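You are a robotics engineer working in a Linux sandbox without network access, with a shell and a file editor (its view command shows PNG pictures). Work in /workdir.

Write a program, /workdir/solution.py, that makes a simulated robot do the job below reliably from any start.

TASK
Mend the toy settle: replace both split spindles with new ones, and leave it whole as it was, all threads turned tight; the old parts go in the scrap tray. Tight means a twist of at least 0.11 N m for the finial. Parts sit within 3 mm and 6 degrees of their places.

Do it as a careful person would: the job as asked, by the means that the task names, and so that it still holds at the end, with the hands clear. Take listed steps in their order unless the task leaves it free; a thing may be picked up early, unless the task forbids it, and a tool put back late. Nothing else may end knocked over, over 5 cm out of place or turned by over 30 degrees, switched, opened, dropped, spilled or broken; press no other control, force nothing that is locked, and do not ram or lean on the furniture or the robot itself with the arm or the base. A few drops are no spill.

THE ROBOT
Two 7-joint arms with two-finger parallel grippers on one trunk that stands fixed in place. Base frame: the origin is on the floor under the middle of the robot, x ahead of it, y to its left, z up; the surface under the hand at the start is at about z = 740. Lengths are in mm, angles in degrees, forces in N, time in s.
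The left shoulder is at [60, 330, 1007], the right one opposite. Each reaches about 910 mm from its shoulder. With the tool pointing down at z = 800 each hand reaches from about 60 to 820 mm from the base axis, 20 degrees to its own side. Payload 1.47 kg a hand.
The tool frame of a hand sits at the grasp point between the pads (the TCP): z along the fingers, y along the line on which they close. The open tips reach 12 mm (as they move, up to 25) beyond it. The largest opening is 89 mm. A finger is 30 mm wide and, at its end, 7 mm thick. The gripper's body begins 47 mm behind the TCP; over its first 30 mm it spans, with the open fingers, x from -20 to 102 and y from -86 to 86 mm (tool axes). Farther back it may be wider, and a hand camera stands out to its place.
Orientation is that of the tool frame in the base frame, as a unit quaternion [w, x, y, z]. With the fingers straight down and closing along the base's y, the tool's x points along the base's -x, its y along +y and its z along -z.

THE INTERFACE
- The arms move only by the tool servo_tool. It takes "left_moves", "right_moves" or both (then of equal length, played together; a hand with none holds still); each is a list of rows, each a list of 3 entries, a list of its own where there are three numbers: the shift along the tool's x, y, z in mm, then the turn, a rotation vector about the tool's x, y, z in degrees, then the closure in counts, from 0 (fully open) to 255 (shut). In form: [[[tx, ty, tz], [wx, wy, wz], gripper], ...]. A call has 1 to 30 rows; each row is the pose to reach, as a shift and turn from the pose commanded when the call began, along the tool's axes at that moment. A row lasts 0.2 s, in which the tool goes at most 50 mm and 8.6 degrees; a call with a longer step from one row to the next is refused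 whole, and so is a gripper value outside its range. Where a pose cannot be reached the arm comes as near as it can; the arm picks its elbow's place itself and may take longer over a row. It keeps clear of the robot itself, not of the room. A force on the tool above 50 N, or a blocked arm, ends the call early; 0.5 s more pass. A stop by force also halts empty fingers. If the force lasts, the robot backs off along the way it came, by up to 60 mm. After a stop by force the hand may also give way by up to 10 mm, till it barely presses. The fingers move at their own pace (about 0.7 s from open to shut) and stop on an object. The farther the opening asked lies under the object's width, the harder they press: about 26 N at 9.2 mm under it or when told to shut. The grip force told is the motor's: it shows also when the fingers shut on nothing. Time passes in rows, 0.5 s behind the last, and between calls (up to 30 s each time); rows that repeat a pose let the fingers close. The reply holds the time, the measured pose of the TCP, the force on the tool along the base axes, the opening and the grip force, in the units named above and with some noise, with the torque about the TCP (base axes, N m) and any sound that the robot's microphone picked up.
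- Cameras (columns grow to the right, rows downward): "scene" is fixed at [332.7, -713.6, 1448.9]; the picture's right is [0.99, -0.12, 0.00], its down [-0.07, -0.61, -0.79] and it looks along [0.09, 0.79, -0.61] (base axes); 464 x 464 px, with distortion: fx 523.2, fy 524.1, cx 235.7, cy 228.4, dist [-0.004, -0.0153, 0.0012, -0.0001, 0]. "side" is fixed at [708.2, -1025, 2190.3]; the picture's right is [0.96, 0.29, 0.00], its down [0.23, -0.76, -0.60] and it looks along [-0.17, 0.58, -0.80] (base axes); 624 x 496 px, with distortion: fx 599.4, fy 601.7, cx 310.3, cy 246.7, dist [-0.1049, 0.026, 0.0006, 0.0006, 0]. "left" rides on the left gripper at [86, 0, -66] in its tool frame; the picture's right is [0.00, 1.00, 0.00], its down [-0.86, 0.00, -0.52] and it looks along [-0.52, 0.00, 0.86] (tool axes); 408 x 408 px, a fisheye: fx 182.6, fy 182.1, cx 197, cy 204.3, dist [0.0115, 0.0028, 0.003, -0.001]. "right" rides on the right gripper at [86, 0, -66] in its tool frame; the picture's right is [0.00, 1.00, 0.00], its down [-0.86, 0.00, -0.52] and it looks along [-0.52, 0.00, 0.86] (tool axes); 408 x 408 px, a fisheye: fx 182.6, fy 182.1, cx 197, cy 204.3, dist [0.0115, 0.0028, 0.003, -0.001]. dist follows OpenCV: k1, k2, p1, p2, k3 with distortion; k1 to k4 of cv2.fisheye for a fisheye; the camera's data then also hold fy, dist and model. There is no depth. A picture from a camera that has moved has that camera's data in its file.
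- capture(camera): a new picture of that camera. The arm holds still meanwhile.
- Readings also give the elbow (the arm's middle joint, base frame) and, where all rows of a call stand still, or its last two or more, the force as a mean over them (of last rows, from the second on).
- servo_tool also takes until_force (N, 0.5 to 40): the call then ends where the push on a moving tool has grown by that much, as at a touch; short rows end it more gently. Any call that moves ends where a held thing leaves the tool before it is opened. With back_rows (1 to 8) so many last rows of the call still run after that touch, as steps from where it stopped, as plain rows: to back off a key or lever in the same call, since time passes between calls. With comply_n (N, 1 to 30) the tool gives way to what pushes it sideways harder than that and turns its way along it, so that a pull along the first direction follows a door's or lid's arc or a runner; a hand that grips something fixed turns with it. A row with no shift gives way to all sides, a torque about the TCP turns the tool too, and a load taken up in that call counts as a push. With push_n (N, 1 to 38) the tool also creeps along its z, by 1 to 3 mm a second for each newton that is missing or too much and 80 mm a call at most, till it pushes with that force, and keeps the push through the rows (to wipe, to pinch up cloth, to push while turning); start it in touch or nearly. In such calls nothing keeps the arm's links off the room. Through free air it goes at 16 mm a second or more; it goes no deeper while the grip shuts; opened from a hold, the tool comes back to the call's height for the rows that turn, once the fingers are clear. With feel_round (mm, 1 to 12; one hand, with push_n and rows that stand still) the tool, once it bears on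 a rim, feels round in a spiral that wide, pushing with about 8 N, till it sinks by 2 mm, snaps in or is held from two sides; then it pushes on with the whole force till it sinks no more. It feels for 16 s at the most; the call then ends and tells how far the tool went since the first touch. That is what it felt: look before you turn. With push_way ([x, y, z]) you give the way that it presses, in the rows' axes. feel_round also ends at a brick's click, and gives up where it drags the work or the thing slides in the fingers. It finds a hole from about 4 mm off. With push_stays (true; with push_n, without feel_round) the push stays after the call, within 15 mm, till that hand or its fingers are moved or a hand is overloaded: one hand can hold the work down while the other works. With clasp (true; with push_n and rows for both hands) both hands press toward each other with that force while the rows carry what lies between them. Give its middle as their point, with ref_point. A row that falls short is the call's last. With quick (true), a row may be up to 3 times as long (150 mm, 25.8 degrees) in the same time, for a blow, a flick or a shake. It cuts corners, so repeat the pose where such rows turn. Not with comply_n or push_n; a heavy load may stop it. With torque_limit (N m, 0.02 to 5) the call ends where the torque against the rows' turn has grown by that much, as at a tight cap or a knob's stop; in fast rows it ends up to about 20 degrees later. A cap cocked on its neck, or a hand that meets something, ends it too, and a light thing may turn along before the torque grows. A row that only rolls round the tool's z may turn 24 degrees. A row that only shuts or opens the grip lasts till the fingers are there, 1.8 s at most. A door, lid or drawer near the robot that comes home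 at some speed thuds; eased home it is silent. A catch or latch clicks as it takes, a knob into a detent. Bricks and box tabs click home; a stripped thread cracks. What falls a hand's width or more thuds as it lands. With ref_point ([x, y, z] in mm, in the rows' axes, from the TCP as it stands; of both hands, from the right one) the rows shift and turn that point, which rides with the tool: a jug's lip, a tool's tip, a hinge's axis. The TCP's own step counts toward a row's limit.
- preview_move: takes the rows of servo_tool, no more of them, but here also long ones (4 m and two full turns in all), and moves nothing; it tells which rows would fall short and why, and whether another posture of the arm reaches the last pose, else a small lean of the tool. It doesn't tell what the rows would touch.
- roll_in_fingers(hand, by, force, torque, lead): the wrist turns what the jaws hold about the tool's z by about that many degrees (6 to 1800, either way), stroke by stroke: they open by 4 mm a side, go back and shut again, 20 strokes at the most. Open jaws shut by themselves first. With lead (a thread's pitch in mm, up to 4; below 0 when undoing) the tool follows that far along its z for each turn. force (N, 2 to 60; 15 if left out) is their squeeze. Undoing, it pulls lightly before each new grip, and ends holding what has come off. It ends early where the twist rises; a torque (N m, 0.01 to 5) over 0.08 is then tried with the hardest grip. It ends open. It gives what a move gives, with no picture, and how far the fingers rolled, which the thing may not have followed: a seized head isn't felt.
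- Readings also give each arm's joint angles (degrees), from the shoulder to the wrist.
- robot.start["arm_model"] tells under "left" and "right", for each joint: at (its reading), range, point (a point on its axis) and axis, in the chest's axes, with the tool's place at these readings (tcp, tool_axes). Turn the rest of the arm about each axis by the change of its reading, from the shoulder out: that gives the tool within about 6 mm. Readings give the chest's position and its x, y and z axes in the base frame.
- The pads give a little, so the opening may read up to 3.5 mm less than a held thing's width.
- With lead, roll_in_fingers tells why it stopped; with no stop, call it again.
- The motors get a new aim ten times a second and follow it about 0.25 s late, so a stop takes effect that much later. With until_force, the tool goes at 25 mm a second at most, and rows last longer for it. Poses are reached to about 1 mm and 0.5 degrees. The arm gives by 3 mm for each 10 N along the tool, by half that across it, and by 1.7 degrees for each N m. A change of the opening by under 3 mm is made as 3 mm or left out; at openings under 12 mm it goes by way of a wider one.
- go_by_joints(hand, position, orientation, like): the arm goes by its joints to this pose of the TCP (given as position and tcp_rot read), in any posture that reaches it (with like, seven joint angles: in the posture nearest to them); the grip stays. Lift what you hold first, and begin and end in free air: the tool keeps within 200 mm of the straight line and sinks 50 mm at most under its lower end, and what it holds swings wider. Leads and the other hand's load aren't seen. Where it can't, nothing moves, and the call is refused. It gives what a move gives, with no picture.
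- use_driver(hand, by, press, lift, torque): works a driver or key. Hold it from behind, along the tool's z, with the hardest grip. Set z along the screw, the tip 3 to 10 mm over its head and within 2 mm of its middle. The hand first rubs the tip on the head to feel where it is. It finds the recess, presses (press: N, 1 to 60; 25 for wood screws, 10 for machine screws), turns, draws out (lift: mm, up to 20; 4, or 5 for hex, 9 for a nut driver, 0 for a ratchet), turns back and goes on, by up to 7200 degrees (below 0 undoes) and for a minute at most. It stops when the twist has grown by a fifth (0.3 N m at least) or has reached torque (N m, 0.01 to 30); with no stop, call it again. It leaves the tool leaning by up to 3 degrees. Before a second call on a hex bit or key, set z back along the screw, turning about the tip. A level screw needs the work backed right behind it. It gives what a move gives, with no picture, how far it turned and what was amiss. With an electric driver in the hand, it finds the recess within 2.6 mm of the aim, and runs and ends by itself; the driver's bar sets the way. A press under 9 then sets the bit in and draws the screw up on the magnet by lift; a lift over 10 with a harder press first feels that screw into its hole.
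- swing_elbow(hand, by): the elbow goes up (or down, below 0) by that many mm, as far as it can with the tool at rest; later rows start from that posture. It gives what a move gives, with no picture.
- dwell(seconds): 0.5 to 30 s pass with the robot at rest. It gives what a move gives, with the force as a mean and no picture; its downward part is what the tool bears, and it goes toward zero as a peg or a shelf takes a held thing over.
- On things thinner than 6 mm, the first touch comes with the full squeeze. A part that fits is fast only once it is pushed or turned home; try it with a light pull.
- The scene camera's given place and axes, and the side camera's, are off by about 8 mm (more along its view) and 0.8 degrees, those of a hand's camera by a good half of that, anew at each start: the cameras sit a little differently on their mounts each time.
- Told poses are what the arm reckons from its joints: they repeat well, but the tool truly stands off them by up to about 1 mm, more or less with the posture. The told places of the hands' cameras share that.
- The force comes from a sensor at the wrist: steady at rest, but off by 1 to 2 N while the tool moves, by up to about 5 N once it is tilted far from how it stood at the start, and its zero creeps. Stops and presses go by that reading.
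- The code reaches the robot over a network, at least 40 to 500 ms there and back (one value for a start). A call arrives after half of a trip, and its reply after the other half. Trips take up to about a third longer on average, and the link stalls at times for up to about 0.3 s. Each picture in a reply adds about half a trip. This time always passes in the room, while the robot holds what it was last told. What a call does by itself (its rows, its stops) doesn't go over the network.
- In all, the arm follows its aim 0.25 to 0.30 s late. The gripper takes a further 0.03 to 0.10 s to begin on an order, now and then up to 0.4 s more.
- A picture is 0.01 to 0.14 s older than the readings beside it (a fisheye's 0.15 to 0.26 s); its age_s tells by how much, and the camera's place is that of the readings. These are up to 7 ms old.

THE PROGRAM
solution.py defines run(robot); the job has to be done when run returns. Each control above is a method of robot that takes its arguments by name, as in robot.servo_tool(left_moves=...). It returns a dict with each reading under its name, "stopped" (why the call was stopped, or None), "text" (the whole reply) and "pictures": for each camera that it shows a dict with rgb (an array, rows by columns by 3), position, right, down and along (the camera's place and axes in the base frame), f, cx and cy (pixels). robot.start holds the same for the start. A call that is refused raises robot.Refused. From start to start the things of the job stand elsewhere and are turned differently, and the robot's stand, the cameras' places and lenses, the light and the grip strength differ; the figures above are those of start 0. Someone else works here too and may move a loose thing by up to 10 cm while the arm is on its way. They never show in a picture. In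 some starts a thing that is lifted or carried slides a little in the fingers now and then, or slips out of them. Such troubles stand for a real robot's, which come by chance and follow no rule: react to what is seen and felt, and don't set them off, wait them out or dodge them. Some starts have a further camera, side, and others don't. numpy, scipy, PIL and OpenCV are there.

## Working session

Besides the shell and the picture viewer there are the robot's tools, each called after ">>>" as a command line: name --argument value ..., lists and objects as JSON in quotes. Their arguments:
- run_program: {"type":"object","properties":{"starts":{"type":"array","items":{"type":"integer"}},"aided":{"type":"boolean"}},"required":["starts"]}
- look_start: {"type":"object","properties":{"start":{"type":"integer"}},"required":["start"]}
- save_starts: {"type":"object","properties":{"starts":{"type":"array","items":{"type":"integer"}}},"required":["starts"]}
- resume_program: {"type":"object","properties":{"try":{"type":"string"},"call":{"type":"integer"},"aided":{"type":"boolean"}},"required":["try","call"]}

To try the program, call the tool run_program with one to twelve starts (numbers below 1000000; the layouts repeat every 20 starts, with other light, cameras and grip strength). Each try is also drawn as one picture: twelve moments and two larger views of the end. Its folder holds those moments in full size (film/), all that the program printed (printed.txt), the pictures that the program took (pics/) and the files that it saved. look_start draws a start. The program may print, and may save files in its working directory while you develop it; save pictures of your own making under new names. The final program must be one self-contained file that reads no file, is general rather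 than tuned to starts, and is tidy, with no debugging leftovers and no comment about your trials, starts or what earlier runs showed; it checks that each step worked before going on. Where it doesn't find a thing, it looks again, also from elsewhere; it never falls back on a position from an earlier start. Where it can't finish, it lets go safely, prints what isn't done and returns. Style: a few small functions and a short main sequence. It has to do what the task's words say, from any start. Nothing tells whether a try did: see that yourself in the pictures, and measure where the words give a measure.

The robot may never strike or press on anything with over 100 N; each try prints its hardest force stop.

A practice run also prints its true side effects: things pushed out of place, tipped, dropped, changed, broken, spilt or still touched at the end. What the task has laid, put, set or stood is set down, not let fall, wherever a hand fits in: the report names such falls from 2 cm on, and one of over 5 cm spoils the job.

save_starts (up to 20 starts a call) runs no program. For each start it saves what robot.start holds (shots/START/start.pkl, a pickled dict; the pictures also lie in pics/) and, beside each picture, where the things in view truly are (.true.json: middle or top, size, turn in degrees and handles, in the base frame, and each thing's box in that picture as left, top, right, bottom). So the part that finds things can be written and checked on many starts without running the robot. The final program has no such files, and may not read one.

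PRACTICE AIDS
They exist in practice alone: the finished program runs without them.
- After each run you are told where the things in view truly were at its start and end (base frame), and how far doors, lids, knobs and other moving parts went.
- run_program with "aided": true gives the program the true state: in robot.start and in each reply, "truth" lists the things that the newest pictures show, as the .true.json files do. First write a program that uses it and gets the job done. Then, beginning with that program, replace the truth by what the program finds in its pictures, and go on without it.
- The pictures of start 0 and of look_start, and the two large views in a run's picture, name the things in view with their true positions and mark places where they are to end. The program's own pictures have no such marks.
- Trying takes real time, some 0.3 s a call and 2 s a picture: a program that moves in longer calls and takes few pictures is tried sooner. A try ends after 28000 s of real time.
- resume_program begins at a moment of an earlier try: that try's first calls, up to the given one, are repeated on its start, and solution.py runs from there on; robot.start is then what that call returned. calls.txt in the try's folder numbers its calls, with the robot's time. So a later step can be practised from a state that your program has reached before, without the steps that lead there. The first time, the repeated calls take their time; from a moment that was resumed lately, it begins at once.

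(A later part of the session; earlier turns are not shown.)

```bash
cd /workdir; cat dev/vision.py
```

```text
# ---------------------------------------------------------------- shapes

class Prism:
    """An upright block with rounded corners (front radius, back radius); top may be a function of y."""

    def __init__(self, paint, depth, length, radii, bottom, top, at=(0, 0, 0)):
        self.paint, self.at, self.bottom = paint, vec(*at), bottom
        ring = []
        for quarter, (sx, sy) in enumerate(((1, 1), (-1, 1), (-1, -1), (1, -1))):
            radius = radii[sx > 0]
            for angle in np.radians(quarter * 90 + np.linspace(0, 90, 7)):
                ring.append((sx * (depth / 2 - radius) + radius * np.cos(angle),
                             sy * (length / 2 - radius) + radius * np.sin(angle)))
        ring = np.array(ring + ring[:1])
        run = np.r_[0, np.cumsum(np.linalg.norm(np.diff(ring, axis=0), axis=1))]
        marks = np.arange(1, run[-1] - 1, 2.0)

        def rim(s):
            x, y = np.interp(s, run, ring[:, 0]), np.interp(s, run, ring[:, 1])
            return np.c_[x, y, top(y) if callable(top) else np.full(len(s), top)]

        self.rim, self.along = rim(marks), unit(rim(marks + 0.3) - rim(marks - 0.3))

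    def outline(self, eye):
        """Silhouette points and their outward normals, as seen from an eye above."""
        points, along = self.rim.copy(), self.along.copy()
        facing = np.sum(np.cross(along, UP) * (eye - points), axis=1) > 0
        points[facing, 2], along[facing, 2] = self.bottom, 0
        return points, unit(np.cross(along, eye - points))


class Lathe:
    """A turned part, from its profile of (height, radius)."""

    def __init__(self, paint, profile, at=(0, 0, 0)):
        self.paint, self.at = paint, vec(*at)
        self.profile = np.array(profile, float)
        run = np.r_[0, np.cumsum(np.linalg.norm(np.diff(self.profile, axis=0), axis=1))]
        marks = np.arange(0, run[-1], 0.02)
        z, r = (gaussian_filter1d(np.interp(marks, run, self.profile[:, i]), 15) for i in (0, 1))
        self.z, self.r, self.slope = z, r, unit(np.c_[np.gradient(z), -np.gradient(r)])

    def outline(self, eye):
        away, towards = np.hypot(eye[0], eye[1]) + 1e-6, np.arctan2(eye[1], eye[0])
        cosine = (self.slope[:, 0] * self.r - self.slope[:, 1] * (eye[2] - self.z)) / (self.slope[:, 0] * away + 1e-9)
        keep = np.flatnonzero(np.abs(cosine) < 1)
        if len(keep) == 0:
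            return np.zeros((0, 3)), np.zeros((0, 3))
        side = np.arccos(cosine[keep])
        run = np.r_[0, np.cumsum(np.hypot(np.diff(self.z[keep]), np.diff(side) * self.r[keep][1:]))]
        picks = np.unique(run.astype(int), return_index=True)[1]
        keep, angle = np.tile(keep[picks], 2), np.r_[towards + side[picks], towards - side[picks]]
        radial = np.c_[np.cos(angle), np.sin(angle), 0 * angle]
        points = radial * self.r[keep, None] + UP * self.z[keep, None]
        normals = radial * self.slope[keep, :1] + UP * self.slope[keep, 1:]
        ray = points[:, None] + unit(eye - points)[:, None] * np.linspace(-90, 90, 121)[:, None]
        body = np.interp(ray[..., 2], self.profile[:, 0], self.profile[:, 1], left=0, right=0)
        clear = np.all(np.hypot(ray[..., 0], ray[..., 1]) > body - 0.3, axis=1)
        return points[clear], normals[clear]


class Hole:
    """The mouth of a hole in a green top."""

    def __init__(self, radius, at):
        angle = np.linspace(0, 2 * np.pi, 24, endpoint=False)
        self.paint, self.at = "bare", vec(*at)
        self.rim = radius * np.c_[np.cos(angle), np.sin(angle), 0 * angle]

    def outline(self, eye):
        return self.rim, unit(np.cross(np.cross(UP, self.rim), eye - self.rim))


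def unit(a):
    return a / (np.linalg.norm(a, axis=-1, keepdims=True) + 1e-12)


def rail_top(y):
    return 26 + 7 * (1 + np.cos(np.pi * np.clip(y / 95, -1, 1)))


TABLE = 740.0
SEAT_TOP, RAIL_FOOT, FINIAL_FOOT, STUD_TOP = 88.0, 168.0, 194.0, 203.0
BACK, POST, HOLES = 36.0, 108.0, (-72.0, -36.0, 0.0, 36.0, 72.0)
TENON, SPINDLE_LENGTH = 15.0, 109.0
SEAT = [Prism("green", 110, 250, (20, 6), 68, SEAT_TOP)]
RAIL = [Prism("green", 24, 250, (0.1, 0.1), 0, rail_top)]
SETTLE = SEAT + [Prism("green", 24, 250, (0.1, 0.1), 0, rail_top, at=(BACK, 0, RAIL_FOOT))]
LOOSE_RAIL = RAIL + [Hole(4.5, (0, y, 26)) for y in (-POST, POST)]
BLOCK = [Prism("wood", 55.2, 109.2, (3, 3), 0.5, 25.6)]
TRAY = [Prism("red", 159.4, 99.4, (7, 7), 0, 30)]
HALF_SPINDLE = [(0, 0), (0.01, 1.5), (5, 4), (15, 4), (15.01, 7.2), (17, 7.2), (21, 5), (24.5, 7.3), (28, 5.5), (40, 6.9), (48, 7.4)]
SPINDLE = [Lathe("bare", HALF_SPINDLE + [(54.5, 7.45)] + [(SPINDLE_LENGTH - z, r) for z, r in HALF_SPINDLE[::-1]])]
FINIAL = [Lathe("bare", [(0, 0), (0.01, 11.2), (3, 11.2), (6, 7.5), (9, 7.5), (13, 12.5), (24, 12.5), (31.99, 3), (32, 0)])]


# ---------------------------------------------------------------- pictures

class View:
    """One picture of a hand's camera, with its colours told relative to the table's."""

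    def __init__(self, hand, picture):
        self.hand, self.picture = hand, picture
        self.tool = hand.pose()[0], told_frame(picture)[1] @ hand.camera[1].T
        rgb = picture["rgb"].astype(np.float32)
        self.rgb = rgb / table_colour(rgb)
        smooth = cv2.GaussianBlur(self.rgb, (0, 0), 0.7) + 0.02
        red, blue = np.log(smooth[..., 0] / smooth[..., 1]), np.log(smooth[..., 2] / smooth[..., 1])
        light = smooth.mean(axis=2)
        self.paints = {name: mask.astype(np.float32) for name, mask in {
            "green": (red < -0.2) & (blue < -0.04) & (blue > 1.3 * red) & (light > 0.12),
            "red": (red > 0.55) & (blue > -0.3) & (light > 0.1),
            "wood": (red > 0.11) & (red < 0.5) & (blue < -0.2) & (blue > -0.7) & (light > 0.3),
            "brown": (red > 0.22) & (blue < -0.12) & (light > 0.1) & (light < 0.62),
            "cream": (red > -0.17) & (red < 0.16) & (blue > -0.4) & (light > 0.36),
            "dark": light < 0.12}.items()}
        self.paints["bare"] = 1 - self.paints["green"]

    def frame(self):
        return compose(compose(self.tool, self.hand.camera), (self.hand.mount[:3], turn(self.hand.mount[3:])))

    def pixels(self, points):
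        p, (eye, axes) = self.picture, self.frame()
        x, y, z = np.moveaxis((points - eye) @ axes, -1, 0)
        radius = np.hypot(x, y) + 1e-9
        angle = np.arctan2(radius, z)
        scale = angle * np.polyval([*p["dist"][3::-1], 1], angle ** 2) / radius
        scale = np.where(angle < np.radians(62), scale, 1e6)
        return (p["cx"] + p["f"] * x * scale).astype(np.float32), (p["cy"] + p["fy"] * y * scale).astype(np.float32)

    def sample(self, image, points):
        """The image's values at a 2-d array of points in the room; NaN outside the picture."""
        return cv2.remap(image, *self.pixels(points), cv2.INTER_LINEAR, borderValue=(np.nan,) * 3)

    def edges(self, paint, points, normals, reach):
        """For each silhouette point: how many pixels outward the paint's edge lies, and how clear it is."""
        steps = np.arange(-reach - 3, reach + 3.1, 0.5)
        pixel = np.linalg.norm(points - self.frame()[0], axis=1) / self.picture["f"]
        lines = points[:, None] + (normals * pixel[:, None])[:, None] * steps[:, None]
        rgb, painted = self.sample(self.rgb, lines), self.sample(self.paints[paint], lines)
        seen = ~np.isnan(painted).any(axis=1)
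        rgb, painted = gaussian_filter1d(np.nan_to_num(rgb), 1.2, axis=1), np.nan_to_num(painted)
        slope = rgb[:, 7:-5] - rgb[:, 5:-7]
        level = slope.mean(axis=2)
        strength = np.sqrt(level ** 2 + 6 * np.sum((slope - level[..., None]) ** 2, axis=2))
        fitting = painted[:, 2:-10] * (1 - np.minimum(painted[:, 10:-2], painted[:, 12:])) * seen[:, None]
        peak = np.zeros_like(strength)
        peak[:, 1:-1] = (strength[:, 1:-1] >= strength[:, :-2]) & (strength[:, 1:-1] > strength[:, 2:])
        score = peak * fitting * np.sqrt(np.minimum(strength / 0.12, 1)) * (1 - 0.3 * np.abs(steps[6:-6]) / reach)
        rows, best = np.arange(len(points)), np.clip(score.argmax(axis=1), 1, score.shape[1] - 2)
        before, at, after = (strength[rows, best + i] for i in (-1, 0, 1))
        offset = steps[6:-6][best] + 0.25 * np.clip((before - after) / (before - 2 * at + after - 1e-9), -1, 1)
        return offset, score[rows, best] > 0.36, seen


def table_colour(rgb):
    """The commonest bright and nearly grey colour in the upper part of a hand's picture."""
    pixels = cv2.blur(rgb, (3, 3))[:280:3, ::3].reshape(-1, 3) + 1
    tint = np.log(pixels[:, [0, 2]] / pixels[:, 1:2])
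    chosen = (pixels[:, 1] > 70) & (pixels.max(axis=1) < 252) & (np.abs(tint - (0.05, -0.13)).max(axis=1) < 0.2)
    if chosen.sum() < 100:
        return vec(200, 190, 165).astype(np.float32)
    for width in (0.1, 0.05):
        chosen &= np.abs(tint - np.median(tint[chosen], axis=0)).max(axis=1) < width
    light = np.percentile(pixels[chosen, 1], 70)
    red, blue = np.exp(np.median(tint[chosen], axis=0))
    return (light * vec(red, 1, blue)).astype(np.float32)


def equations(view, shape, pose, reach):
    """Edge offsets in pixels, and how a move of the body or of the camera would change the silhouette."""
    (place, axes), (eye, camera) = pose, view.frame()
    rows, count = [], 0
    for part in shape:
        points, normals = part.outline(axes.T @ (eye - place) - part.at)
        if len(points) == 0:
            continue
        points = points + part.at
        room, outward = place + points @ axes.T, normals @ axes.T
        offset, found, seen = view.edges(part.paint, room, outward, reach)
        gain = view.picture["f"] / np.linalg.norm(room - eye, axis=1, keepdims=True)
        ray, across = (room - eye) @ camera, outward @ camera
        rows.append(np.c_[offset, gain * normals, gain * np.radians(np.cross(points, normals)),
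                          -gain * across, gain * np.radians(np.cross(across, ray))][found])
        count += seen.sum()
    return (np.vstack(rows) if rows else np.zeros((0, 13))), count


def fit(shape, pose, views, slack, reaches=(7, 5, 3, 2, 2), calibrate=False):
    """Lays a shape's silhouette on the pictures' edges.

    slack is the expected error of the pose: shifts and turns along the body's axes, 0 for what is known.
    Returns the pose and the share of the silhouette that the pictures bear out.
    """
    moved = np.zeros(6)
    hand = views[0].hand
    spread = np.r_[slack, vec(4, 4, 7, 0.5, 0.5, 0.5) * calibrate] + 1e-6
    for reach in reaches:
        found = [equations(view, shape, pose, reach) for view in views]
        rows = np.vstack([f[0] for f in found])
        if len(rows) < 8:
            return pose, 0.0
        offset, slopes, left = rows[:, 0], rows[:, 1:] * spread, rows[:, 0]
        prior = np.r_[moved, hand.mount * calibrate] / spread
        for scale in reach * vec(1, 0.6, 0.4, 0.25, 0.2):
            weighted = slopes.T / (1 + (left / scale) ** 2) ** 2
            change = np.linalg.solve(weighted @ slopes + np.eye(12), weighted @ offset - prior)
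            left = offset - slopes @ change
        change *= spread
        moved += change[:6]
        hand.mount = hand.mount + change[6:]
        pose = pose[0] + pose[1] @ change[:3], pose[1] @ turn(change[3:6])
    borne = np.abs(left) < 0.8
    directions = unit(rows[borne, 1:4])[:, :2]
    if np.linalg.eigvalsh(directions.T @ directions)[0] < 3:
        return pose, 0.0
    return pose, borne.sum() / sum(f[1] for f in found)


def candidates(view, paint, height, size, around, span, yaws, count=4):
    """Poses on the table where a rectangle of this paint, size and height shows in the picture."""
    cell = 3.0
    grid = np.arange(-span - max(size) / 2 - 15, span + max(size) / 2 + 15, cell)
    x, y = np.meshgrid(around[0] + grid, around[1] + grid, indexing="ij")
    plan = np.nan_to_num(view.sample(view.paints[paint], np.dstack([x, y, 0 * x + TABLE + height])))
    half = int((np.hypot(*size) / 2 + 15) / cell)
    u, v = np.mgrid[-half:half + 1, -half:half + 1] * cell
    scores = []
    for yaw in yaws:
        local = np.dstack([u, v, 0 * u]) @ turn([0, 0, yaw])
        beyond = np.max(np.abs(local[..., :2]) - np.divide(size, 2), axis=2)
        inside, ring = beyond < -1, (beyond > 3) & (beyond < 15)
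        scores.append(cv2.filter2D(plan, -1, inside / inside.sum() - 0.7 * ring / ring.sum(),
                                   borderType=cv2.BORDER_CONSTANT))
    best, which = np.max(scores, axis=0), np.argmax(scores, axis=0)
    poses = []
    for _ in range(count):
        i = np.unravel_index(best.argmax(), best.shape)
        if best[i] < 0.3:
            break
        poses.append((vec(x[i], y[i], TABLE), turn([0, 0, yaws[which[i]]])))
        best[np.hypot(x - x[i], y - y[i]) < 25] = 0
    return poses
```

```bash
cd /workdir; cat dev/task.py
```

```text
# ---------------------------------------------------------------- finding things

FLAT = (30, 30, 0, 0, 0, 10)
WIDE = (14, 10, 7, 5, 3, 2, 2)


class Thing:
    """Something that stands on the table, followed from picture to picture."""

    def __init__(self, name, shape, height, size, least, place, yaw=0.0, span=300):
        self.name, self.shape, self.height, self.size, self.least = name, shape, height, size, least
        self.pose, self.span = (vec(place[0], place[1], TABLE), turn([0, 0, yaw])), span

    def at(self, x, y, z):
        return self.pose[0] + self.pose[1] @ (x, y, z)

    def yaw(self):
        return heading(self.pose[1])

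    def seen_in(self, view):
        yaws = self.yaw() + np.arange(-80, 81, 10)
        guesses = candidates(view, self.shape[0].paint, self.height, self.size, self.pose[0], self.span, yaws)
        slack = FLAT if view.hand.mount.any() else (30, 30, 10, 0, 0, 10)
        pose, share = max((fit(self.shape, guess, [view], slack) for guess in [self.pose] + guesses), key=lambda r: r[1])
        if share >= self.least:
            self.pose, self.span = (vec(*pose[0][:2], TABLE), pose[1]), 160
        return share >= self.least

    def confirm(self, view):
        """Makes sure from close by that the thing is still where it was seen."""
        pose, share = fit(self.shape, self.pose, [view], FLAT)
        if share < 0.6 * self.least or np.linalg.norm(pose[0] - self.pose[0]) > 3:
            raise Trouble(f"the {self.name} has moved")
        self.pose = pose


def find(hand, thing):
    """Looks for a thing from where the hand is, then from other places."""
    place = hand.aim[0]
    for shift in (None, (0, 0, 50), (-60, 70, 100), (-60, -70, 100), (50, 0, 100)):
        if shift:
            hand.travel((*(place + shift)[:2], max(place[2], CARRY) + shift[2]))
        view = hand.look()
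        if thing.seen_in(view):
            return view
    raise Trouble(f"the {thing.name} is not to be found")


def hover(hand, thing, spot, yaw, pitch=0.0):
    """Brings the hand over a spot of a thing, turned by yaw against it, and follows the thing if it has been moved."""
    for _ in range(4):
        place = thing.at(*spot)
        hand.travel(place, attitude(thing.yaw() + yaw, pitch))
        view = find(hand, thing)
        if np.linalg.norm(thing.at(*spot) - place) < 12:
            if np.linalg.norm(hand.aim[0] - place) > 12:
                hand.travel(thing.at(*spot))
            return view
    raise Trouble(f"the {thing.name} does not stay in one place")


def calibrate(hand, settle):
    """Finds how the hand's camera sits on its mount, from four views all round the settle."""
    for _ in range(3):
        views = []
        place = settle.at(BACK - 20, 20 * hand.sign, 280)
        for quarter in range(4):
            hand.travel(place, attitude(hand.bearing(place) + hand.sign * (45 + 90 * quarter)))
            views.append(hand.look())
        for _ in range(2):
            settle.pose, _ = fit(SETTLE, settle.pose, views, FLAT, WIDE, calibrate=True)
        singles = [fit(SETTLE, settle.pose, [view], FLAT) for view in views]
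        if all(share > 0.35 and np.linalg.norm(pose[0] - settle.pose[0]) < 1.2 for pose, share in singles):
            return views[0]
        hand.mount = np.zeros(6)
        find(hand, settle)
    raise Trouble(f"the {hand.side} camera's pictures of the settle do not agree")


def split_spindles(view, settle):
    """The places along the back where the spindle is brown instead of cream."""
    points = np.array([[settle.at(BACK - 6, y, z) for z in range(100, 150, 2)] for y in HOLES])
    colour = view.sample(view.rgb, points)
    tint = np.log(np.median(colour[..., 0] / (colour[..., 1] + 1e-3), axis=1))
    return [y for y, red in zip(HOLES, tint) if red > 0.13]


# ---------------------------------------------------------------- handling

STROKE, PITCH, TIGHT, HOLD = 282.0, 1.0, 0.16, 29.0
RAIL_PARK = (-145, -100)


def grip(hand, width, name):
    if abs(hand.shut() - width) > 3:
        hand.open(width + 14)
        raise Trouble(f"the fingers did not close on the {name}")
    hand.load = width


def set_down(hand, place, opening):
    """Lowers what the hand holds till it bears on something, with the TCP near this place, and lets go."""
    hand.travel(place + 25 * UP)
    if not hand.touch(-40 * UP):
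        raise Trouble("nothing was felt to set the part on")
    hand.open(opening)


def screw(hand, angle, **options):
    """Shuts on a finial and turns it, following its thread; positive is clockwise."""
    angles = np.linspace(0, angle, int(np.ceil(abs(angle) / 23.5)) + 1)
    stopped = hand.servo([((0, 0, PITCH * a / 360), (0, 0, a), SHUT) for a in angles], **options)
    if abs(hand.read("gripper_width") - 25) > 3:
        raise Trouble("the finial is not in the fingers")
    return stopped


def swing(hand, angle):
    """Opens and rolls to a new hold; returns the upward force that the free hand reads."""
    angles = np.linspace(0, angle, int(np.ceil(abs(angle) / 23.5)) + 1)
    hand.load = None
    hand.servo([(NO, (0, 0, a), closure_for(38)) for a in angles])
    return hand.read("ft_force")[2]


def find_stud(hand, place):
    """Feels for the stud with the finial's bore, in rings round the place where it was seen."""
    hand.ease(place + 14 * UP + 4.5 * hand.aim[1][:, 1])
    if not hand.touch(-20 * UP, step=1):
        raise Trouble("the stud was not felt")
    top = hand.height()
    rings = [(0, 0)] + [(1.8, a) for a in range(0, 360, 60)] + [(3.4, a) for a in range(0, 360, 30)]
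    for radius, angle in rings:
        hand.go((*hand.aim[0][:2], top + 3))
        hand.go(vec(*place[:2], top + 3) + turn([0, 0, angle]) @ (radius, 0, 0))
        hand.touch(-9 * UP, step=1)
        if hand.height() > top - 2.2:
            hand.press(7)
        if hand.height() < top - 2.2:
            return
    raise Trouble("the finial does not go onto the stud")


def on_thread(hand, free):
    """Pulls lightly at the finial in the fingers."""
    hand.shift(3.5 * UP)
    held = hand.rest() < free - 1.4
    if held:
        hand.shift(-3.5 * UP)
    return held


# ---------------------------------------------------------------- the job

class Job:
    def __init__(self, robot):
        self.left, self.right = Hand(robot, "left"), Hand(robot, "right")
        self.settle = Thing("settle", SETTLE, SEAT_TOP, (110, 250), 0.25, (450, 0), span=350)
        self.tray = self.block = self.rail = None
        self.split, self.parked = [], {}

    def stand_by(self, hand):
        place = self.settle.pose[0] + ((56, 260, 320) if hand is self.left else (0, -400, 320))
        hand.travel(place, attitude(30 if hand is self.left else -180))

    def survey(self):
        find(self.left, self.settle)
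        self.stand_by(self.left)
        calibrate(self.right, self.settle)
        self.stand_by(self.right)
        self.tray = Thing("scrap tray", TRAY, 30, (160, 100), 0.62, self.right.aim[0] + (120, 100, 0))
        find(self.right, self.tray)
        self.split = split_spindles(calibrate(self.left, self.settle), self.settle)
        if len(self.split) != 2:
            raise Trouble(f"{len(self.split)} split spindles were seen instead of two")

    def take_off_finial(self, y):
        hand, settle = self.left, self.settle
        hover(hand, settle, (BACK, y, 265), hand.bearing(settle.at(BACK, y, 0)) + 39 - settle.yaw())
        hand.open(40)
        hand.ease(settle.at(BACK, y, FINIAL_FOOT + HOLD))
        settle.confirm(hand.look())
        free = hand.rest()
        for count in range(12):
            screw(hand, -STROKE)
            if count >= 6 and not on_thread(hand, free):
                break
            free = swing(hand, STROKE)
        else:
            raise Trouble("the finial does not come off")
        hand.load = 25
        hand.ease(hand.aim[0] + 25 * UP)
        spot = (-33, 92 * np.sign(y))
        hover(hand, settle, (*spot, 260), max(0, hand.bearing(settle.at(*spot, 0)) + 20 - settle.yaw()))
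        set_down(hand, settle.at(*spot, SEAT_TOP + HOLD), 45)
        self.parked[y] = spot
        hand.shift(40 * UP)
        self.parked_finial(y)

    def parked_finial(self, y):
        """Where the finial stands on the seat, seen from just above it."""
        guess = self.settle.at(*self.parked[y], SEAT_TOP), np.eye(3)
        pose, share = fit(FINIAL, guess, [self.left.look()], (8, 8, 0, 0, 0, 0), WIDE)
        if share < 0.5:
            raise Trouble("the finial does not stand where it was put")
        return pose[0]

    def take_off_rail(self):
        hand, settle = self.left, self.settle
        hover(hand, settle, (BACK, 0, 270), 90)
        hand.open(45)
        hand.ease(settle.at(BACK, 0, RAIL_FOOT + 34), attitude(settle.yaw() + 90))
        settle.confirm(hand.look())
        grip(hand, 24, "rail")
        hand.ease(hand.aim[0] + 42 * UP)
        settle.shape = SEAT
        self.rail = Thing("rail", LOOSE_RAIL, 33, (24, 250), 0.6, settle.at(*RAIL_PARK, 0), settle.yaw(), span=160)
        set_down(hand, self.rail.at(0, 0, 34), 45)
        hand.shift(110 * UP)
        find(hand, self.rail)
        hand.go((*hand.aim[0][:2], CARRY))

    def scrap_spindle(self, y, lane):
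        hand, settle, tray = self.right, self.settle, self.tray
        hand.open(26)
        hover(hand, settle, (-30, y, 260), 180, -20)
        axes = attitude(settle.yaw() + 180, -62)
        hand.go(settle.at(BACK, y, 147) - 60 * axes[:, 2], axes)
        settle.confirm(hand.look())
        hand.ease(settle.at(BACK, y, 132) - 12 * axes[:, 2])
        grip(hand, 14.7, "split spindle")
        hand.ease(hand.aim[0] + 22 * UP)
        hand.shift(settle.pose[1] @ (-45, 0, 35))
        hand.go(settle.at(-20, -200, 190))
        hover(hand, tray, (-30, 0, 190), 180, 10)
        hand.go(tray.at(0, lane, 130))
        tray.confirm(hand.look())
        set_down(hand, tray.at(0, lane, 36), 26)
        hand.go(tray.at(-30, lane, 270))
        hand.look()

    def take_new_spindle(self, along):
        hand, settle = self.left, self.settle
        hand.open(36)
        if self.block is None:
            self.block = Thing("spindle block", BLOCK, 26, (56, 110), 0.42, settle.at(60, 240, 0), settle.yaw())
            hand.travel(self.block.at(0, 0, 300), attitude(settle.yaw() + 270))
            find(hand, self.block)
        block = self.block
        hover(hand, block, (0, along, 270), 270)
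        hover(hand, block, (0, along, 165), 270)
        hand.ease(block.at(0, along, 100))
        block.confirm(hand.look())
        grip(hand, 14.7, "new spindle")
        hand.ease(hand.aim[0] + 22 * UP)
        hand.go((*hand.aim[0][:2], CARRY))

    def fit_spindle(self, y, along):
        hand, settle = self.left, self.settle
        attempt(self.take_new_spindle, along)
        hover(hand, settle, (BACK - 20, y, CARRY - TABLE), 60)
        hand.go(settle.at(BACK, y, 290))
        hand.ease(settle.at(BACK, y, 192))
        view = hand.look()
        settle.confirm(view)
        hand.ease(settle.at(BACK, y, 186))
        hand.touch(-30 * UP)
        hand.press(7)
        hand.look()
        if hand.height() > 910:
            raise Trouble("the new spindle does not go into its hole")
        hand.open(28)
        hand.go((*hand.aim[0][:2], 1005), step=20)
        hand.look()

    def take_rail(self):
        hand, settle, rail = self.left, self.settle, self.rail
        hand.open(45)
        for _ in range(3):
            hover(hand, rail, (0, 0, 265), 90)
            clear = [y for y in range(0, -111, -10) if self.clear_of_settle(rail.at(0, y, 0))]
            if not clear:
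                raise Trouble("the rail stands too near the settle to be taken")
            y = clear[0]
            hand.go(rail.at(0, y, 265), attitude(rail.yaw() + 90))
            hand.go(rail.at(0, y, 120))
            rail.confirm(hand.look())
            hand.ease(rail.at(0, y, 34 if y == 0 else 30))
            rail.confirm(hand.look())
            grip(hand, 24, "rail")
            held = compose(inverse(hand.pose()), rail.pose)
            if y == 0:
                return held
            rail.pose = settle.at(*RAIL_PARK, 0), settle.pose[1]
            hand.ease(*compose((rail.at(0, 0, 1), rail.pose[1]), inverse(held)))
            hand.open(45)
        raise Trouble("the rail does not stay in one place")

    def clear_of_settle(self, point):
        x, y, _ = self.settle.pose[1].T @ (point - self.settle.pose[0])
        return x < -130 or y < -160

    def put_on_rail(self):
        hand, settle, rail = self.left, self.settle, self.rail
        held = attempt(self.take_rail)
        hand.go(rail.at(0, 0, 46))
        hand.go(settle.at(-140, 0, 46), attitude(settle.yaw() + 90))
        view = hover(hand, settle, (-140, 0, 250), 90)
        pose, share = fit(LOOSE_RAIL, compose(view.tool, held), [view], (2, 5, 6, 5, 1, 1), WIDE)
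        held = compose(inverse(view.tool), pose)
        hand.go(settle.at(BACK, 0, 250))
        view = hand.look()
        settle.confirm(view)
        pose, share = fit(LOOSE_RAIL, compose(view.tool, held), [view], (2, 5, 6, 5, 1, 1), WIDE)
        held = compose(inverse(view.tool), pose)
        hand.ease(*compose((settle.at(BACK, 0, STUD_TOP + 6), settle.pose[1]), inverse(held)))
        hand.look()
        seated = compose((settle.at(BACK, 0, RAIL_FOOT), settle.pose[1]), inverse(held))[0][2]
        for _ in range(4):
            hand.touch((seated - 5 - hand.aim[0][2]) * UP, force=4)
            hand.press(6)
            if hand.height() < seated + 3:
                break
            circle = [((1.2 * np.cos(a) * min(1, a), 1.2 * np.sin(a) * min(1, a), 0), NO) for a in np.linspace(0, 4 * np.pi, 16)]
            hand.servo(circle + [(NO, NO)], push_n=5)
        else:
            raise Trouble("the rail does not go down")
        hand.open(45)
        hand.go((*hand.aim[0][:2], 1010))
        settle.shape = SETTLE

    def put_on_finial(self, y):
        hand, settle = self.left, self.settle
        spot = self.parked[y]
        hand.open(45)
        hover(hand, settle, (*spot, 265), max(0, hand.bearing(settle.at(*spot, 0)) + 20 - settle.yaw()))
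        hand.go(settle.at(*spot, 160))
        hand.ease(self.parked_finial(y) + HOLD * UP)
        grip(hand, 25, "finial")
        hand.shift(20 * UP)
        hand.look()
        hover(hand, settle, (BACK, y, 262), hand.bearing(settle.at(BACK, y, 0)) + 39 + STROKE - settle.yaw())
        free = hand.rest()
        find_stud(hand, settle.at(BACK, y, STUD_TOP + HOLD))
        turned = 0.0
        for count in range(12):
            before = hand.yaw()
            stopped = screw(hand, STROKE, torque_limit=0.08)
            turned += before - hand.yaw()
            if stopped:
                break
            if count == 0 and not on_thread(hand, free):
                raise Trouble("the finial does not take the thread")
            swing(hand, -STROKE)
        print("turned", turned)
        self.tighten()
        hand.open(45)
        hand.go((*hand.aim[0][:2], 1010))

    def tighten(self):
        hand = self.left
        for _ in range(3):
            swing(hand, hand.yaw() - hand.bearing(hand.aim[0]) - 240)
            free = hand.read("ft_torque")[2]
            hand.shut()
            for _ in range(25):
                hand.roll(5)
                if hand.read("ft_torque")[2] - free > TIGHT:
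                    return
        raise Trouble("the finial does not get tight")


def attempt(step, *arguments):
    for last in (False, False, True):
        try:
            return step(*arguments)
        except Trouble as why:
            if last or "has moved" not in str(why):
                raise


def run(robot):
    job = Job(robot)
    try:
        job.survey()
        for y in (-POST, POST):
            attempt(job.take_off_finial, y)
        attempt(job.take_off_rail)
        job.stand_by(job.left)
        for y, lane in zip(job.split, (-16, 16)):
            attempt(job.scrap_spindle, y, lane)
        job.stand_by(job.right)
        for y, along in zip(job.split, (25, -25)):
            job.fit_spindle(y, along)
        job.put_on_rail()
        for y in (-POST, POST):
            job.put_on_finial(y)
        job.stand_by(job.left)
        print("done")
    except (Trouble, robot.Refused) as why:
        print("not finished:", why)
        job.left.load = job.right.load = None
        robot.dwell(seconds=3)
        job.left.look(), job.right.look()
        robot.capture(camera="scene")
```

```bash
cd /workdir; cat dev/debug.py dev/wrap.py dev/lg.py dev/held.py dev/state.py dev/x1.py dev/vt.py; ls runs | tail -30; ls runs/019_start28
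```

```text
import time as _time, pickle as _pickle
class Guard:
    """development wrapper: watchdog, log, saved pictures"""
    def __init__(s,robot,calls=500,secs=1200):
        s._r=robot; s._n=0; s._t0=_time.time(); s._calls=calls; s._secs=secs; s.Refused=robot.Refused; s.k=0; s.tag=''; s.extra=None; s.cur='left'
        s.start=dict(robot.start)
        if 'left_position' not in s.start: s.start.update(robot.dwell(seconds=0.5))
        if 'arm_model' not in s.start: s.start['arm_model']={'left':{'point':[[60,330,0]]},'right':{'point':[[60,-330,0]]}}
        s.last=s.start; s.log=open('log.txt','w')
    def __getattr__(s,name):
        f=getattr(s._r,name)
        def call(**k):
            s._n+=1
            if s._n>s._calls or _time.time()-s._t0>s._secs: raise SystemExit('watchdog')
            rep=f(**k)
            if name=='capture':
                _pickle.dump({'pic':rep['pictures'][k['camera']],'cam':k['camera'],'truth':rep.get('truth'),'extra':getattr(s,'extra',None),'read':{a:b for a,b in s.last.items() if a!='pictures'}},open(f'snap_{s.k:03d}_{s.tag}.pkl','wb'))
                s.log.write(f'{s._n} capture {k["camera"]} snap_{s.k:03d}_{s.tag}\n'); s.k+=1; s.truth=rep.get('truth')
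            elif 'left_position' in rep:
                s.last=rep
                for h in ('left','right'):
                    if h+'_moves' in k or k.get('hand')==h or name=='dwell' and h==s.cur:
                        s.cur=h
                        extra=' | '.join(l for l in rep['text'].split('\n') if not any(l.startswith(x) for x in('left_','right_','chest','t:','left joints allow','right joints allow')))
                        opts={a:b for a,b in k.items() if not a.endswith('_moves') and a!='hand'}
                        s.log.write(f"{s._n} {name[:5]} {opts or ''} t={rep['t']} rt={_time.time()-s._t0:.0f} {h[0]} {rep[h+'_position']} q{rep[h+'_tcp_rot']} F{rep[h+'_ft_force']} T{rep[h+'_ft_torque']} w{rep[h+'_gripper_width']}/{rep[h+'_finger_force']} el{rep[h+'_elbow']} J{rep[h+'_joint angles']} {extra}\n")
            if rep.get('truth'):
                s.truth=rep['truth']
                line='; '.join('%s %s %s %s'%(t['name'][:6],[int(c) for c in t['centre']],int(t['yaw']),t['tilt']) for t in rep['truth'] if 'centre' in t and t['name'] in ALL+('spindle block','scrap tray'))
                items=set(line.split('; ')); new=items-getattr(s,'_seen',set()); s._seen=items
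                if new: s.log.write('      T '+'; '.join(sorted(new))+'\n')
            s.log.flush()
            return rep
        return call
def snap(robot,cam,tag):
    _time.sleep(0.3); robot.tag=tag; return robot.capture(camera=cam)
def tr(rep,name): return [t for t in rep['truth'] if t['name']==name]
def ptruth(rep,*names):
    print('   ','; '.join('%s %s %s %s'%(t['name'][:8],t['centre'],t['yaw'],t['tilt']) for t in rep['truth'] if t['name'] in names))
ALL=('finial','toy settle seat','crest rail','split spindle','cream spindle')
def settle_true(rep):
    P=np.array([t['centre'][:2] for t in rep['truth'] if 'spindle' in t['name'] and abs(t['centre'][2]-867)<2])
    s=tr(rep,'toy settle seat')[0]; yaw=s['yaw']+90
    B=turn([0,0,yaw]); c=np.array(s['centre'][:2]+[0])+B@[36,0,0]
    k=np.round((P-c[:2])@B[:2,1]/36)*36
    c[:2]=np.mean(np.vstack([P-k[:,None]*B[:2,1],c[:2]]),0)
    return c,yaw,B
def show(h,tag=''):
    print(tag,'t',h.reply['t'],h.read('position'),'F',h.read('ft_force'),'T',h.read('ft_torque'),'w',h.read('gripper_width'),h.read('finger_force'),'el',h.read('elbow'),'J',h.read('joint angles'),(h.reply['stopped'] or '')[:60])
def hands(robot):
    L,R=Hand(robot,'left'),Hand(robot,'right')
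    for h in (L,R): h.closure=255 if h.read('finger_force')>5 else closure_for(h.read('gripper_width'))
    return L,R

import sys as _sys, traceback as _tb
_run, _fit = run, fit
_G = [None]
def _caller(skip=2):
    names=[f.name for f in _tb.extract_stack()[:-skip] if not f.name.startswith(('<','_')) and f.name not in('run','look','call','fit')]
    return '.'.join(names[-3:])
def fit(shape,pose,views,slack,*a,**k):
    p,s=_fit(shape,pose,views,slack,*a,**k)
    name=[n for n in ('SETTLE','SEAT','RAIL','BLOCK','TRAY','SPINDLE','FINIAL') if globals()[n] is shape]
    if s>0.2 or 'seen_in' not in _caller():
        _G[0].log.write('      fit %s %s %s %s %.2f%s\n'%(_caller().split('.')[-1],name[0] if name else '?',np.round(p[0],1).tolist(),np.round(turn_of(p[1]),1).tolist(),s,' mount %s'%np.round(views[0].hand.mount,2).tolist() if k.get('calibrate') else ''))
    return p,s
_look=Hand.look
def _look2(self):
    _G[0].tag=_caller(1); _G[0].extra={'mount':self.mount,'camera':self.camera}
    return _look(self)
Hand.look=_look2
_init=Trouble.__init__
def _tinit(self,*a):
    _init(self,*a); _G[0].log.write('!!! TROUBLE %s in %s\n'%(a,_caller(1))); print('   (trouble t=%s call %d: %s in %s)'%(_G[0].last['t'],_G[0]._n,a[0],_caller(1)))
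Trouble.__init__=_tinit
def run(robot):
    _G[0]=Guard(robot,CALLS,SECS)
    _run(_G[0])
    print('t',_G[0].last['t'],'calls',_G[0]._n,'real',int(_time.time()-_G[0]._t0))
CALLS,SECS=1500,3600
import sys,re
# lg.py run from to : compact log
f,a,b=sys.argv[1],int(sys.argv[2]),int(sys.argv[3]); n=0
import glob
for l in open(glob.glob(f'/workdir/runs/{f}/log.txt')[0]):
    m=re.match(r'(\d+) ',l)
    if m: n=int(m.group(1))
    if a<=n<=b:
        if len(sys.argv)<5: l=re.sub(r' rt=\d+| el\[.*?\]| J\[.*?\]| q\[.*?\]','',l)
        l=re.sub(r'the commanded pose now.*|\{.seconds.: 0.5\}','',l).replace(', ',' ')
        print(l.rstrip()[:420])
import sys,re,glob,numpy as np
# offsets of held things from the TCP, from the logs
for f in sorted(glob.glob(f'/workdir/runs/{sys.argv[1]}/log.txt')):
    print(f[14:]); last=None; cur=None; prev={}
    for l in open(f):
        m=re.match(r'(\d+) (\w+) .*? t=([\d.]+) rt=\d+ ([lr]) \[(.*?)\].* w([\d.]+)/([\d.]+) .*J\[.*?\] ?(.*)',l)
        if m:
            cur=(int(m[1]),m[3],m[4],np.array(eval(m[5])),float(m[6]),float(m[7]))
            x=re.sub(r'head pan, tilt: \[.*?\]( \| )?','',m[8])
            if x and 'changed by as much' not in x and 'torque grew' not in x and m[2]!='swing': print('   NOTE',m[1],x[:230])
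            if cur[5]<5: prev.pop(cur[2],None)
        elif l.startswith('      T') and cur and cur[5]>5:
            c=[(np.linalg.norm(np.array(eval(p))-cur[3]),n,np.array(eval(p))-cur[3],int(t)) for n,p,t in re.findall(r'(\w+) +\[(.*?)\] -?\d+ (\d+)',l) if n in {14:('split','cream'),15:('split','cream'),24:('crest','finial'),25:('finial',)}.get(round(cur[4]),())]
            c=[x for x in c if np.hypot(*x[2][:2])<(14 if x[1]!='split' else 25) and x[0]<60]
            if c:
                d,n,o,t=min(c,key=lambda x:x[0]); p=prev.get(cur[2])
                if p and p[0]==n and (abs(p[1]-d)>2.2 or n!='split' and abs(t-p[2])>2): print('   SLIDE',cur[0],cur[1],n,'dist',round(p[1],1),'->',round(d,1),'tilt',p[2],'->',t,np.round(o,1))
                prev[cur[2]]=(n,d,t)
        elif l.startswith('!!!'): print('  ',l.strip()[:200])
import sys,glob,pickle,numpy as np
S={}
for f in sorted(glob.glob(f'/workdir/runs/{sys.argv[1]}/snap_*.pkl')):
    d=pickle.load(open(f,'rb')); e=d['extra']; S[d['cam']]=(e['mount'].tolist(),e['camera'][0].tolist(),e['camera'][1].tolist())
print('STATE=',S)
print('''
def _hand_init(self,robot,side):
    self.robot,self.side=robot,side; self.sign=1 if side=="left" else -1
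    self.shoulder=vec(60,330*self.sign,1007); self.reply=robot.start; self.aim=self.pose()
    self.closure=255 if self.read('finger_force')>5 else closure_for(self.read('gripper_width'))
    m,p,a=STATE[side]; self.mount=np.array(m); self.camera=np.array(p),np.array(a)
Hand.__init__=_hand_init
''')
CALLS,SECS=400,900
def _run(r):
    L=Hand(r,'left'); settle=Thing("settle", SETTLE, SEAT_TOP, (110, 250), 0.25, (462,41.5), span=100)
    def rep(tag): print(tag,'t',L.reply['t'],L.pose()[0],L.read('ft_force'),L.reply['text'].split('head pan')[1][20:220].replace('\n',' ') ,end=''); print([(t['centre'],t['tilt']) for t in L.reply['truth'] if t['name'] in('finial','toy settle seat')])
    for mode,(dx,dy) in [('push',(1.2,0)),('push',(0,-1.6)),('feel',(-2.5,0)),('feel',(2.5,0)),('feel',(0,2.5)),('circ',(-2,0)),('circ',(2,0)),('circ',(0,-2))]:
        L.go((*L.aim[0][:2],1002)); find(L,settle)
        L.ease(settle.at(BACK+dx,108+dy,238))
        L.touch([0,0,-10],step=1); print(mode,dx,dy); rep('  touch')
        if mode=='push': L.servo([(NO,NO)]*5,push_n=8)
        if mode=='feel': L.servo([(NO,NO)]*3,push_n=6,feel_round=3)
        if mode=='circ':
            L.servo([((a/6*np.cos(a),a/6*np.sin(a),0),NO) for a in np.linspace(0,4*np.pi,24)]+[(NO,NO)]*2,push_n=4)
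        rep('  after')
        L.ease(L.aim[0]+6*UP); rep('  lifted')
import pickle,glob,json,time
from PIL import Image, ImageDraw
exec(open('motion.py').read()+open('vision.py').read())
np.set_printoptions(precision=2,suppress=True,linewidth=200)
def load(f): return pickle.load(open(f,'rb'))
class FH:
    def __init__(s,side,start=1):
        s.side=side; s.mount=np.zeros(6); s.reply=load(f'../shots/{start}/start.pkl'); s.camera=compose(inverse(s.pose()),told_frame(s.reply['pictures'][side]))
    read=Hand.read; pose=Hand.pose
def view(f,hands):
    d=load(f); h=hands[d.get('cam','left')]; h.reply=d['read']; v=View(h,d['pic']); v.truth=d['truth']; v.name=f; return v
def overlay(v,items,S=3,crop=None,reach=2):
    im=Image.fromarray(v.picture['rgb']).resize((408*S,408*S),Image.BICUBIC); d=ImageDraw.Draw(im)
    eye=v.frame()[0]
    for shape,(p,A) in items:
        for part in shape:
            pts,n=part.outline(A.T@(eye-p)-part.at)
            if not len(pts): continue
            room=p+(pts+part.at)@A.T; off,found,seen=v.edges(part.paint,room,n@A.T,reach)
            u,w=v.pixels(room)
            for a,b,o,f in zip(u,w,off,found):
                if abs(a)<1000 and abs(b)<1000:
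                    c=(255,0,255) if not f else (0,0,255) if abs(o)<0.35 else (255,0,0) if o>0 else (0,255,255)
                    x,y=(a+.5)*S-.5,(b+.5)*S-.5; d.rectangle([x-.6,y-.6,x+.6,y+.6],fill=c)
    if crop: im=im.crop([c*S for c in crop])
    ImageDraw.Draw(im).text((3,3),getattr(v,'name','')[-34:],fill=(255,255,0))
    return im
def sheet(ims,cols,out='../v/a.png'):
    w=max(i.size[0] for i in ims);h=max(i.size[1] for i in ims); W=Image.new('RGB',(cols*w,((len(ims)+cols-1)//cols)*h))
    for i,im in enumerate(ims): W.paste(im,((i%cols)*w,(i//cols)*h))
    W.save(out)
def pp(pose): return np.r_[pose[0],turn_of(pose[1])]
FLAT=(30,30,0,0,0,10)
def true_settle(T):
    s=[t for t in T if t['name']=='toy settle seat']
    if not s: return None
    P=np.array([t['centre'][:2] for t in T if ('spindle' in t['name'] and 'block' not in t['name'] and abs(t['centre'][2]-867)<1.5 and t['tilt']==0)])
    s=s[0]; yaw=s['yaw']+90; B=turn([0,0,yaw]); c=np.array(s['centre'][:2]+[740.])
    if len(P):
        k=np.round((P-c[:2])@B[:2,1]/36)*36
        c[:2]=np.mean(np.vstack([P-k[:,None]*B[:2,1]-36*B[:2,0],c[:2]]),0)
    return c,B
def calib(files,H,shape=None,verbose=True):
    V=[view(f,H) for f in files]; pose=true_settle(V[0].truth)
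    for i in range(2): pose,sh=fit(shape or SETTLE,pose,V,FLAT,calibrate=True)
    if verbose: print(pp(pose),round(sh,2),V[0].hand.mount)
    return V,pose
def G(p): return sorted(glob.glob('../runs/'+p))
def zoom(v,items,centre,half=30,S=8,**k):
    u,w=v.pixels(np.array([centre],float)); u,w=int(u[0]),int(w[0])
    return overlay(v,items,S=S,crop=(u-half,w-half,u+half,w+half),**k)
def things(v,name): return [t for t in v.truth if t['name']==name]
I3=np.eye(3)
def cal8():
    H={'left':FH('left'),'right':FH('right')}
    for fs in (G('008*/snap_00[1-4]_cal*'),G('008*/snap_00[6-9]_cal*')): calib(fs,H,verbose=False)
    return H
class XH:
    read=Hand.read; pose=Hand.pose
def xview(f):
    d=load(f); h=XH(); h.side=d['cam']; h.reply=d['read']; h.mount=d['extra']['mount']; h.camera=d['extra']['camera']
    v=View(h,d['pic']); v.truth=d['truth']; v.name=f; return v
def tpose(t,dz): return vec(*t['centre'])-[0,0,dz],turn([0,0,t['yaw']+90])
016_start24
016_start25
016_start26
016_start29
016_start8
017_start15
018_start0
018_start1
018_start10
018_start18
018_start19
018_start21
018_start23
018_start24
018_start25
018_start26
018_start29
018_start8
019_start19
019_start21
019_start26
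019_start27
019_start28
019_start29
019_start30
019_start31
019_start32
019_start33
019_start34
019_start8
calls.txt
film
film.png
log.txt
pics
printed.txt
snap_000_survey.find.pkl
snap_001_survey.calibrate.pkl
snap_002_survey.calibrate.pkl
snap_003_survey.calibrate.pkl
snap_004_survey.calibrate.pkl
snap_005_survey.find.pkl
snap_006_survey.calibrate.pkl
snap_007_survey.calibrate.pkl
snap_008_survey.calibrate.pkl
snap_009_survey.calibrate.pkl
snap_010_take_off_finial.hover.find.pkl
snap_011_attempt.take_off_finial.pkl
snap_012_take_off_finial.hover.find.pkl
snap_013_attempt.take_off_finial.parked_finial.pkl
snap_014_take_off_finial.hover.find.pkl
snap_015_attempt.take_off_finial.pkl
snap_016_take_off_finial.hover.find.pkl
snap_017_attempt.take_off_finial.parked_finial.pkl
snap_018_take_off_rail.hover.find.pkl
snap_019_attempt.take_off_rail.pkl
snap_020_attempt.take_off_rail.find.pkl
snap_021_scrap_spindle.hover.find.pkl
snap_022_attempt.scrap_spindle.pkl
snap_023_scrap_spindle.hover.find.pkl
snap_024_attempt.scrap_spindle.pkl
snap_025_attempt.scrap_spindle.pkl
snap_026_scrap_spindle.hover.find.pkl
snap_027_attempt.scrap_spindle.pkl
snap_028_scrap_spindle.hover.find.pkl
snap_029_attempt.scrap_spindle.pkl
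snap_030_attempt.scrap_spindle.pkl
snap_031_attempt.take_new_spindle.find.pkl
snap_032_take_new_spindle.hover.find.pkl
snap_033_take_new_spindle.hover.find.pkl
snap_034_fit_spindle.attempt.take_new_spindle.pkl
snap_035_fit_spindle.hover.find.pkl
snap_036_fit_spindle.pkl
snap_037_fit_spindle.pkl
snap_038_fit_spindle.pkl
snap_039_take_new_spindle.hover.find.pkl
snap_040_take_new_spindle.hover.find.pkl
snap_041_fit_spindle.attempt.take_new_spindle.pkl
snap_042_fit_spindle.hover.find.pkl
snap_043_fit_spindle.pkl
snap_044_fit_spindle.pkl
snap_045_fit_spindle.pkl
snap_046_take_rail.hover.find.pkl
snap_047_put_on_rail.attempt.take_rail.pkl
snap_048_put_on_rail.attempt.take_rail.pkl
snap_049_put_on_rail.hover.find.pkl
snap_050_put_on_rail.pkl
snap_051_put_on_rail.pkl
snap_052_put_on_finial.hover.find.pkl
snap_053_put_on_finial.parked_finial.pkl
snap_054_put_on_finial.pkl
snap_055_put_on_finial.hover.find.pkl
snap_056_put_on_finial.hover.find.pkl
snap_057_put_on_finial.hover.find.pkl
snap_058_put_on_finial.parked_finial.pkl
snap_059_put_on_finial.pkl
snap_060_put_on_finial.hover.find.pkl
solution.py
```

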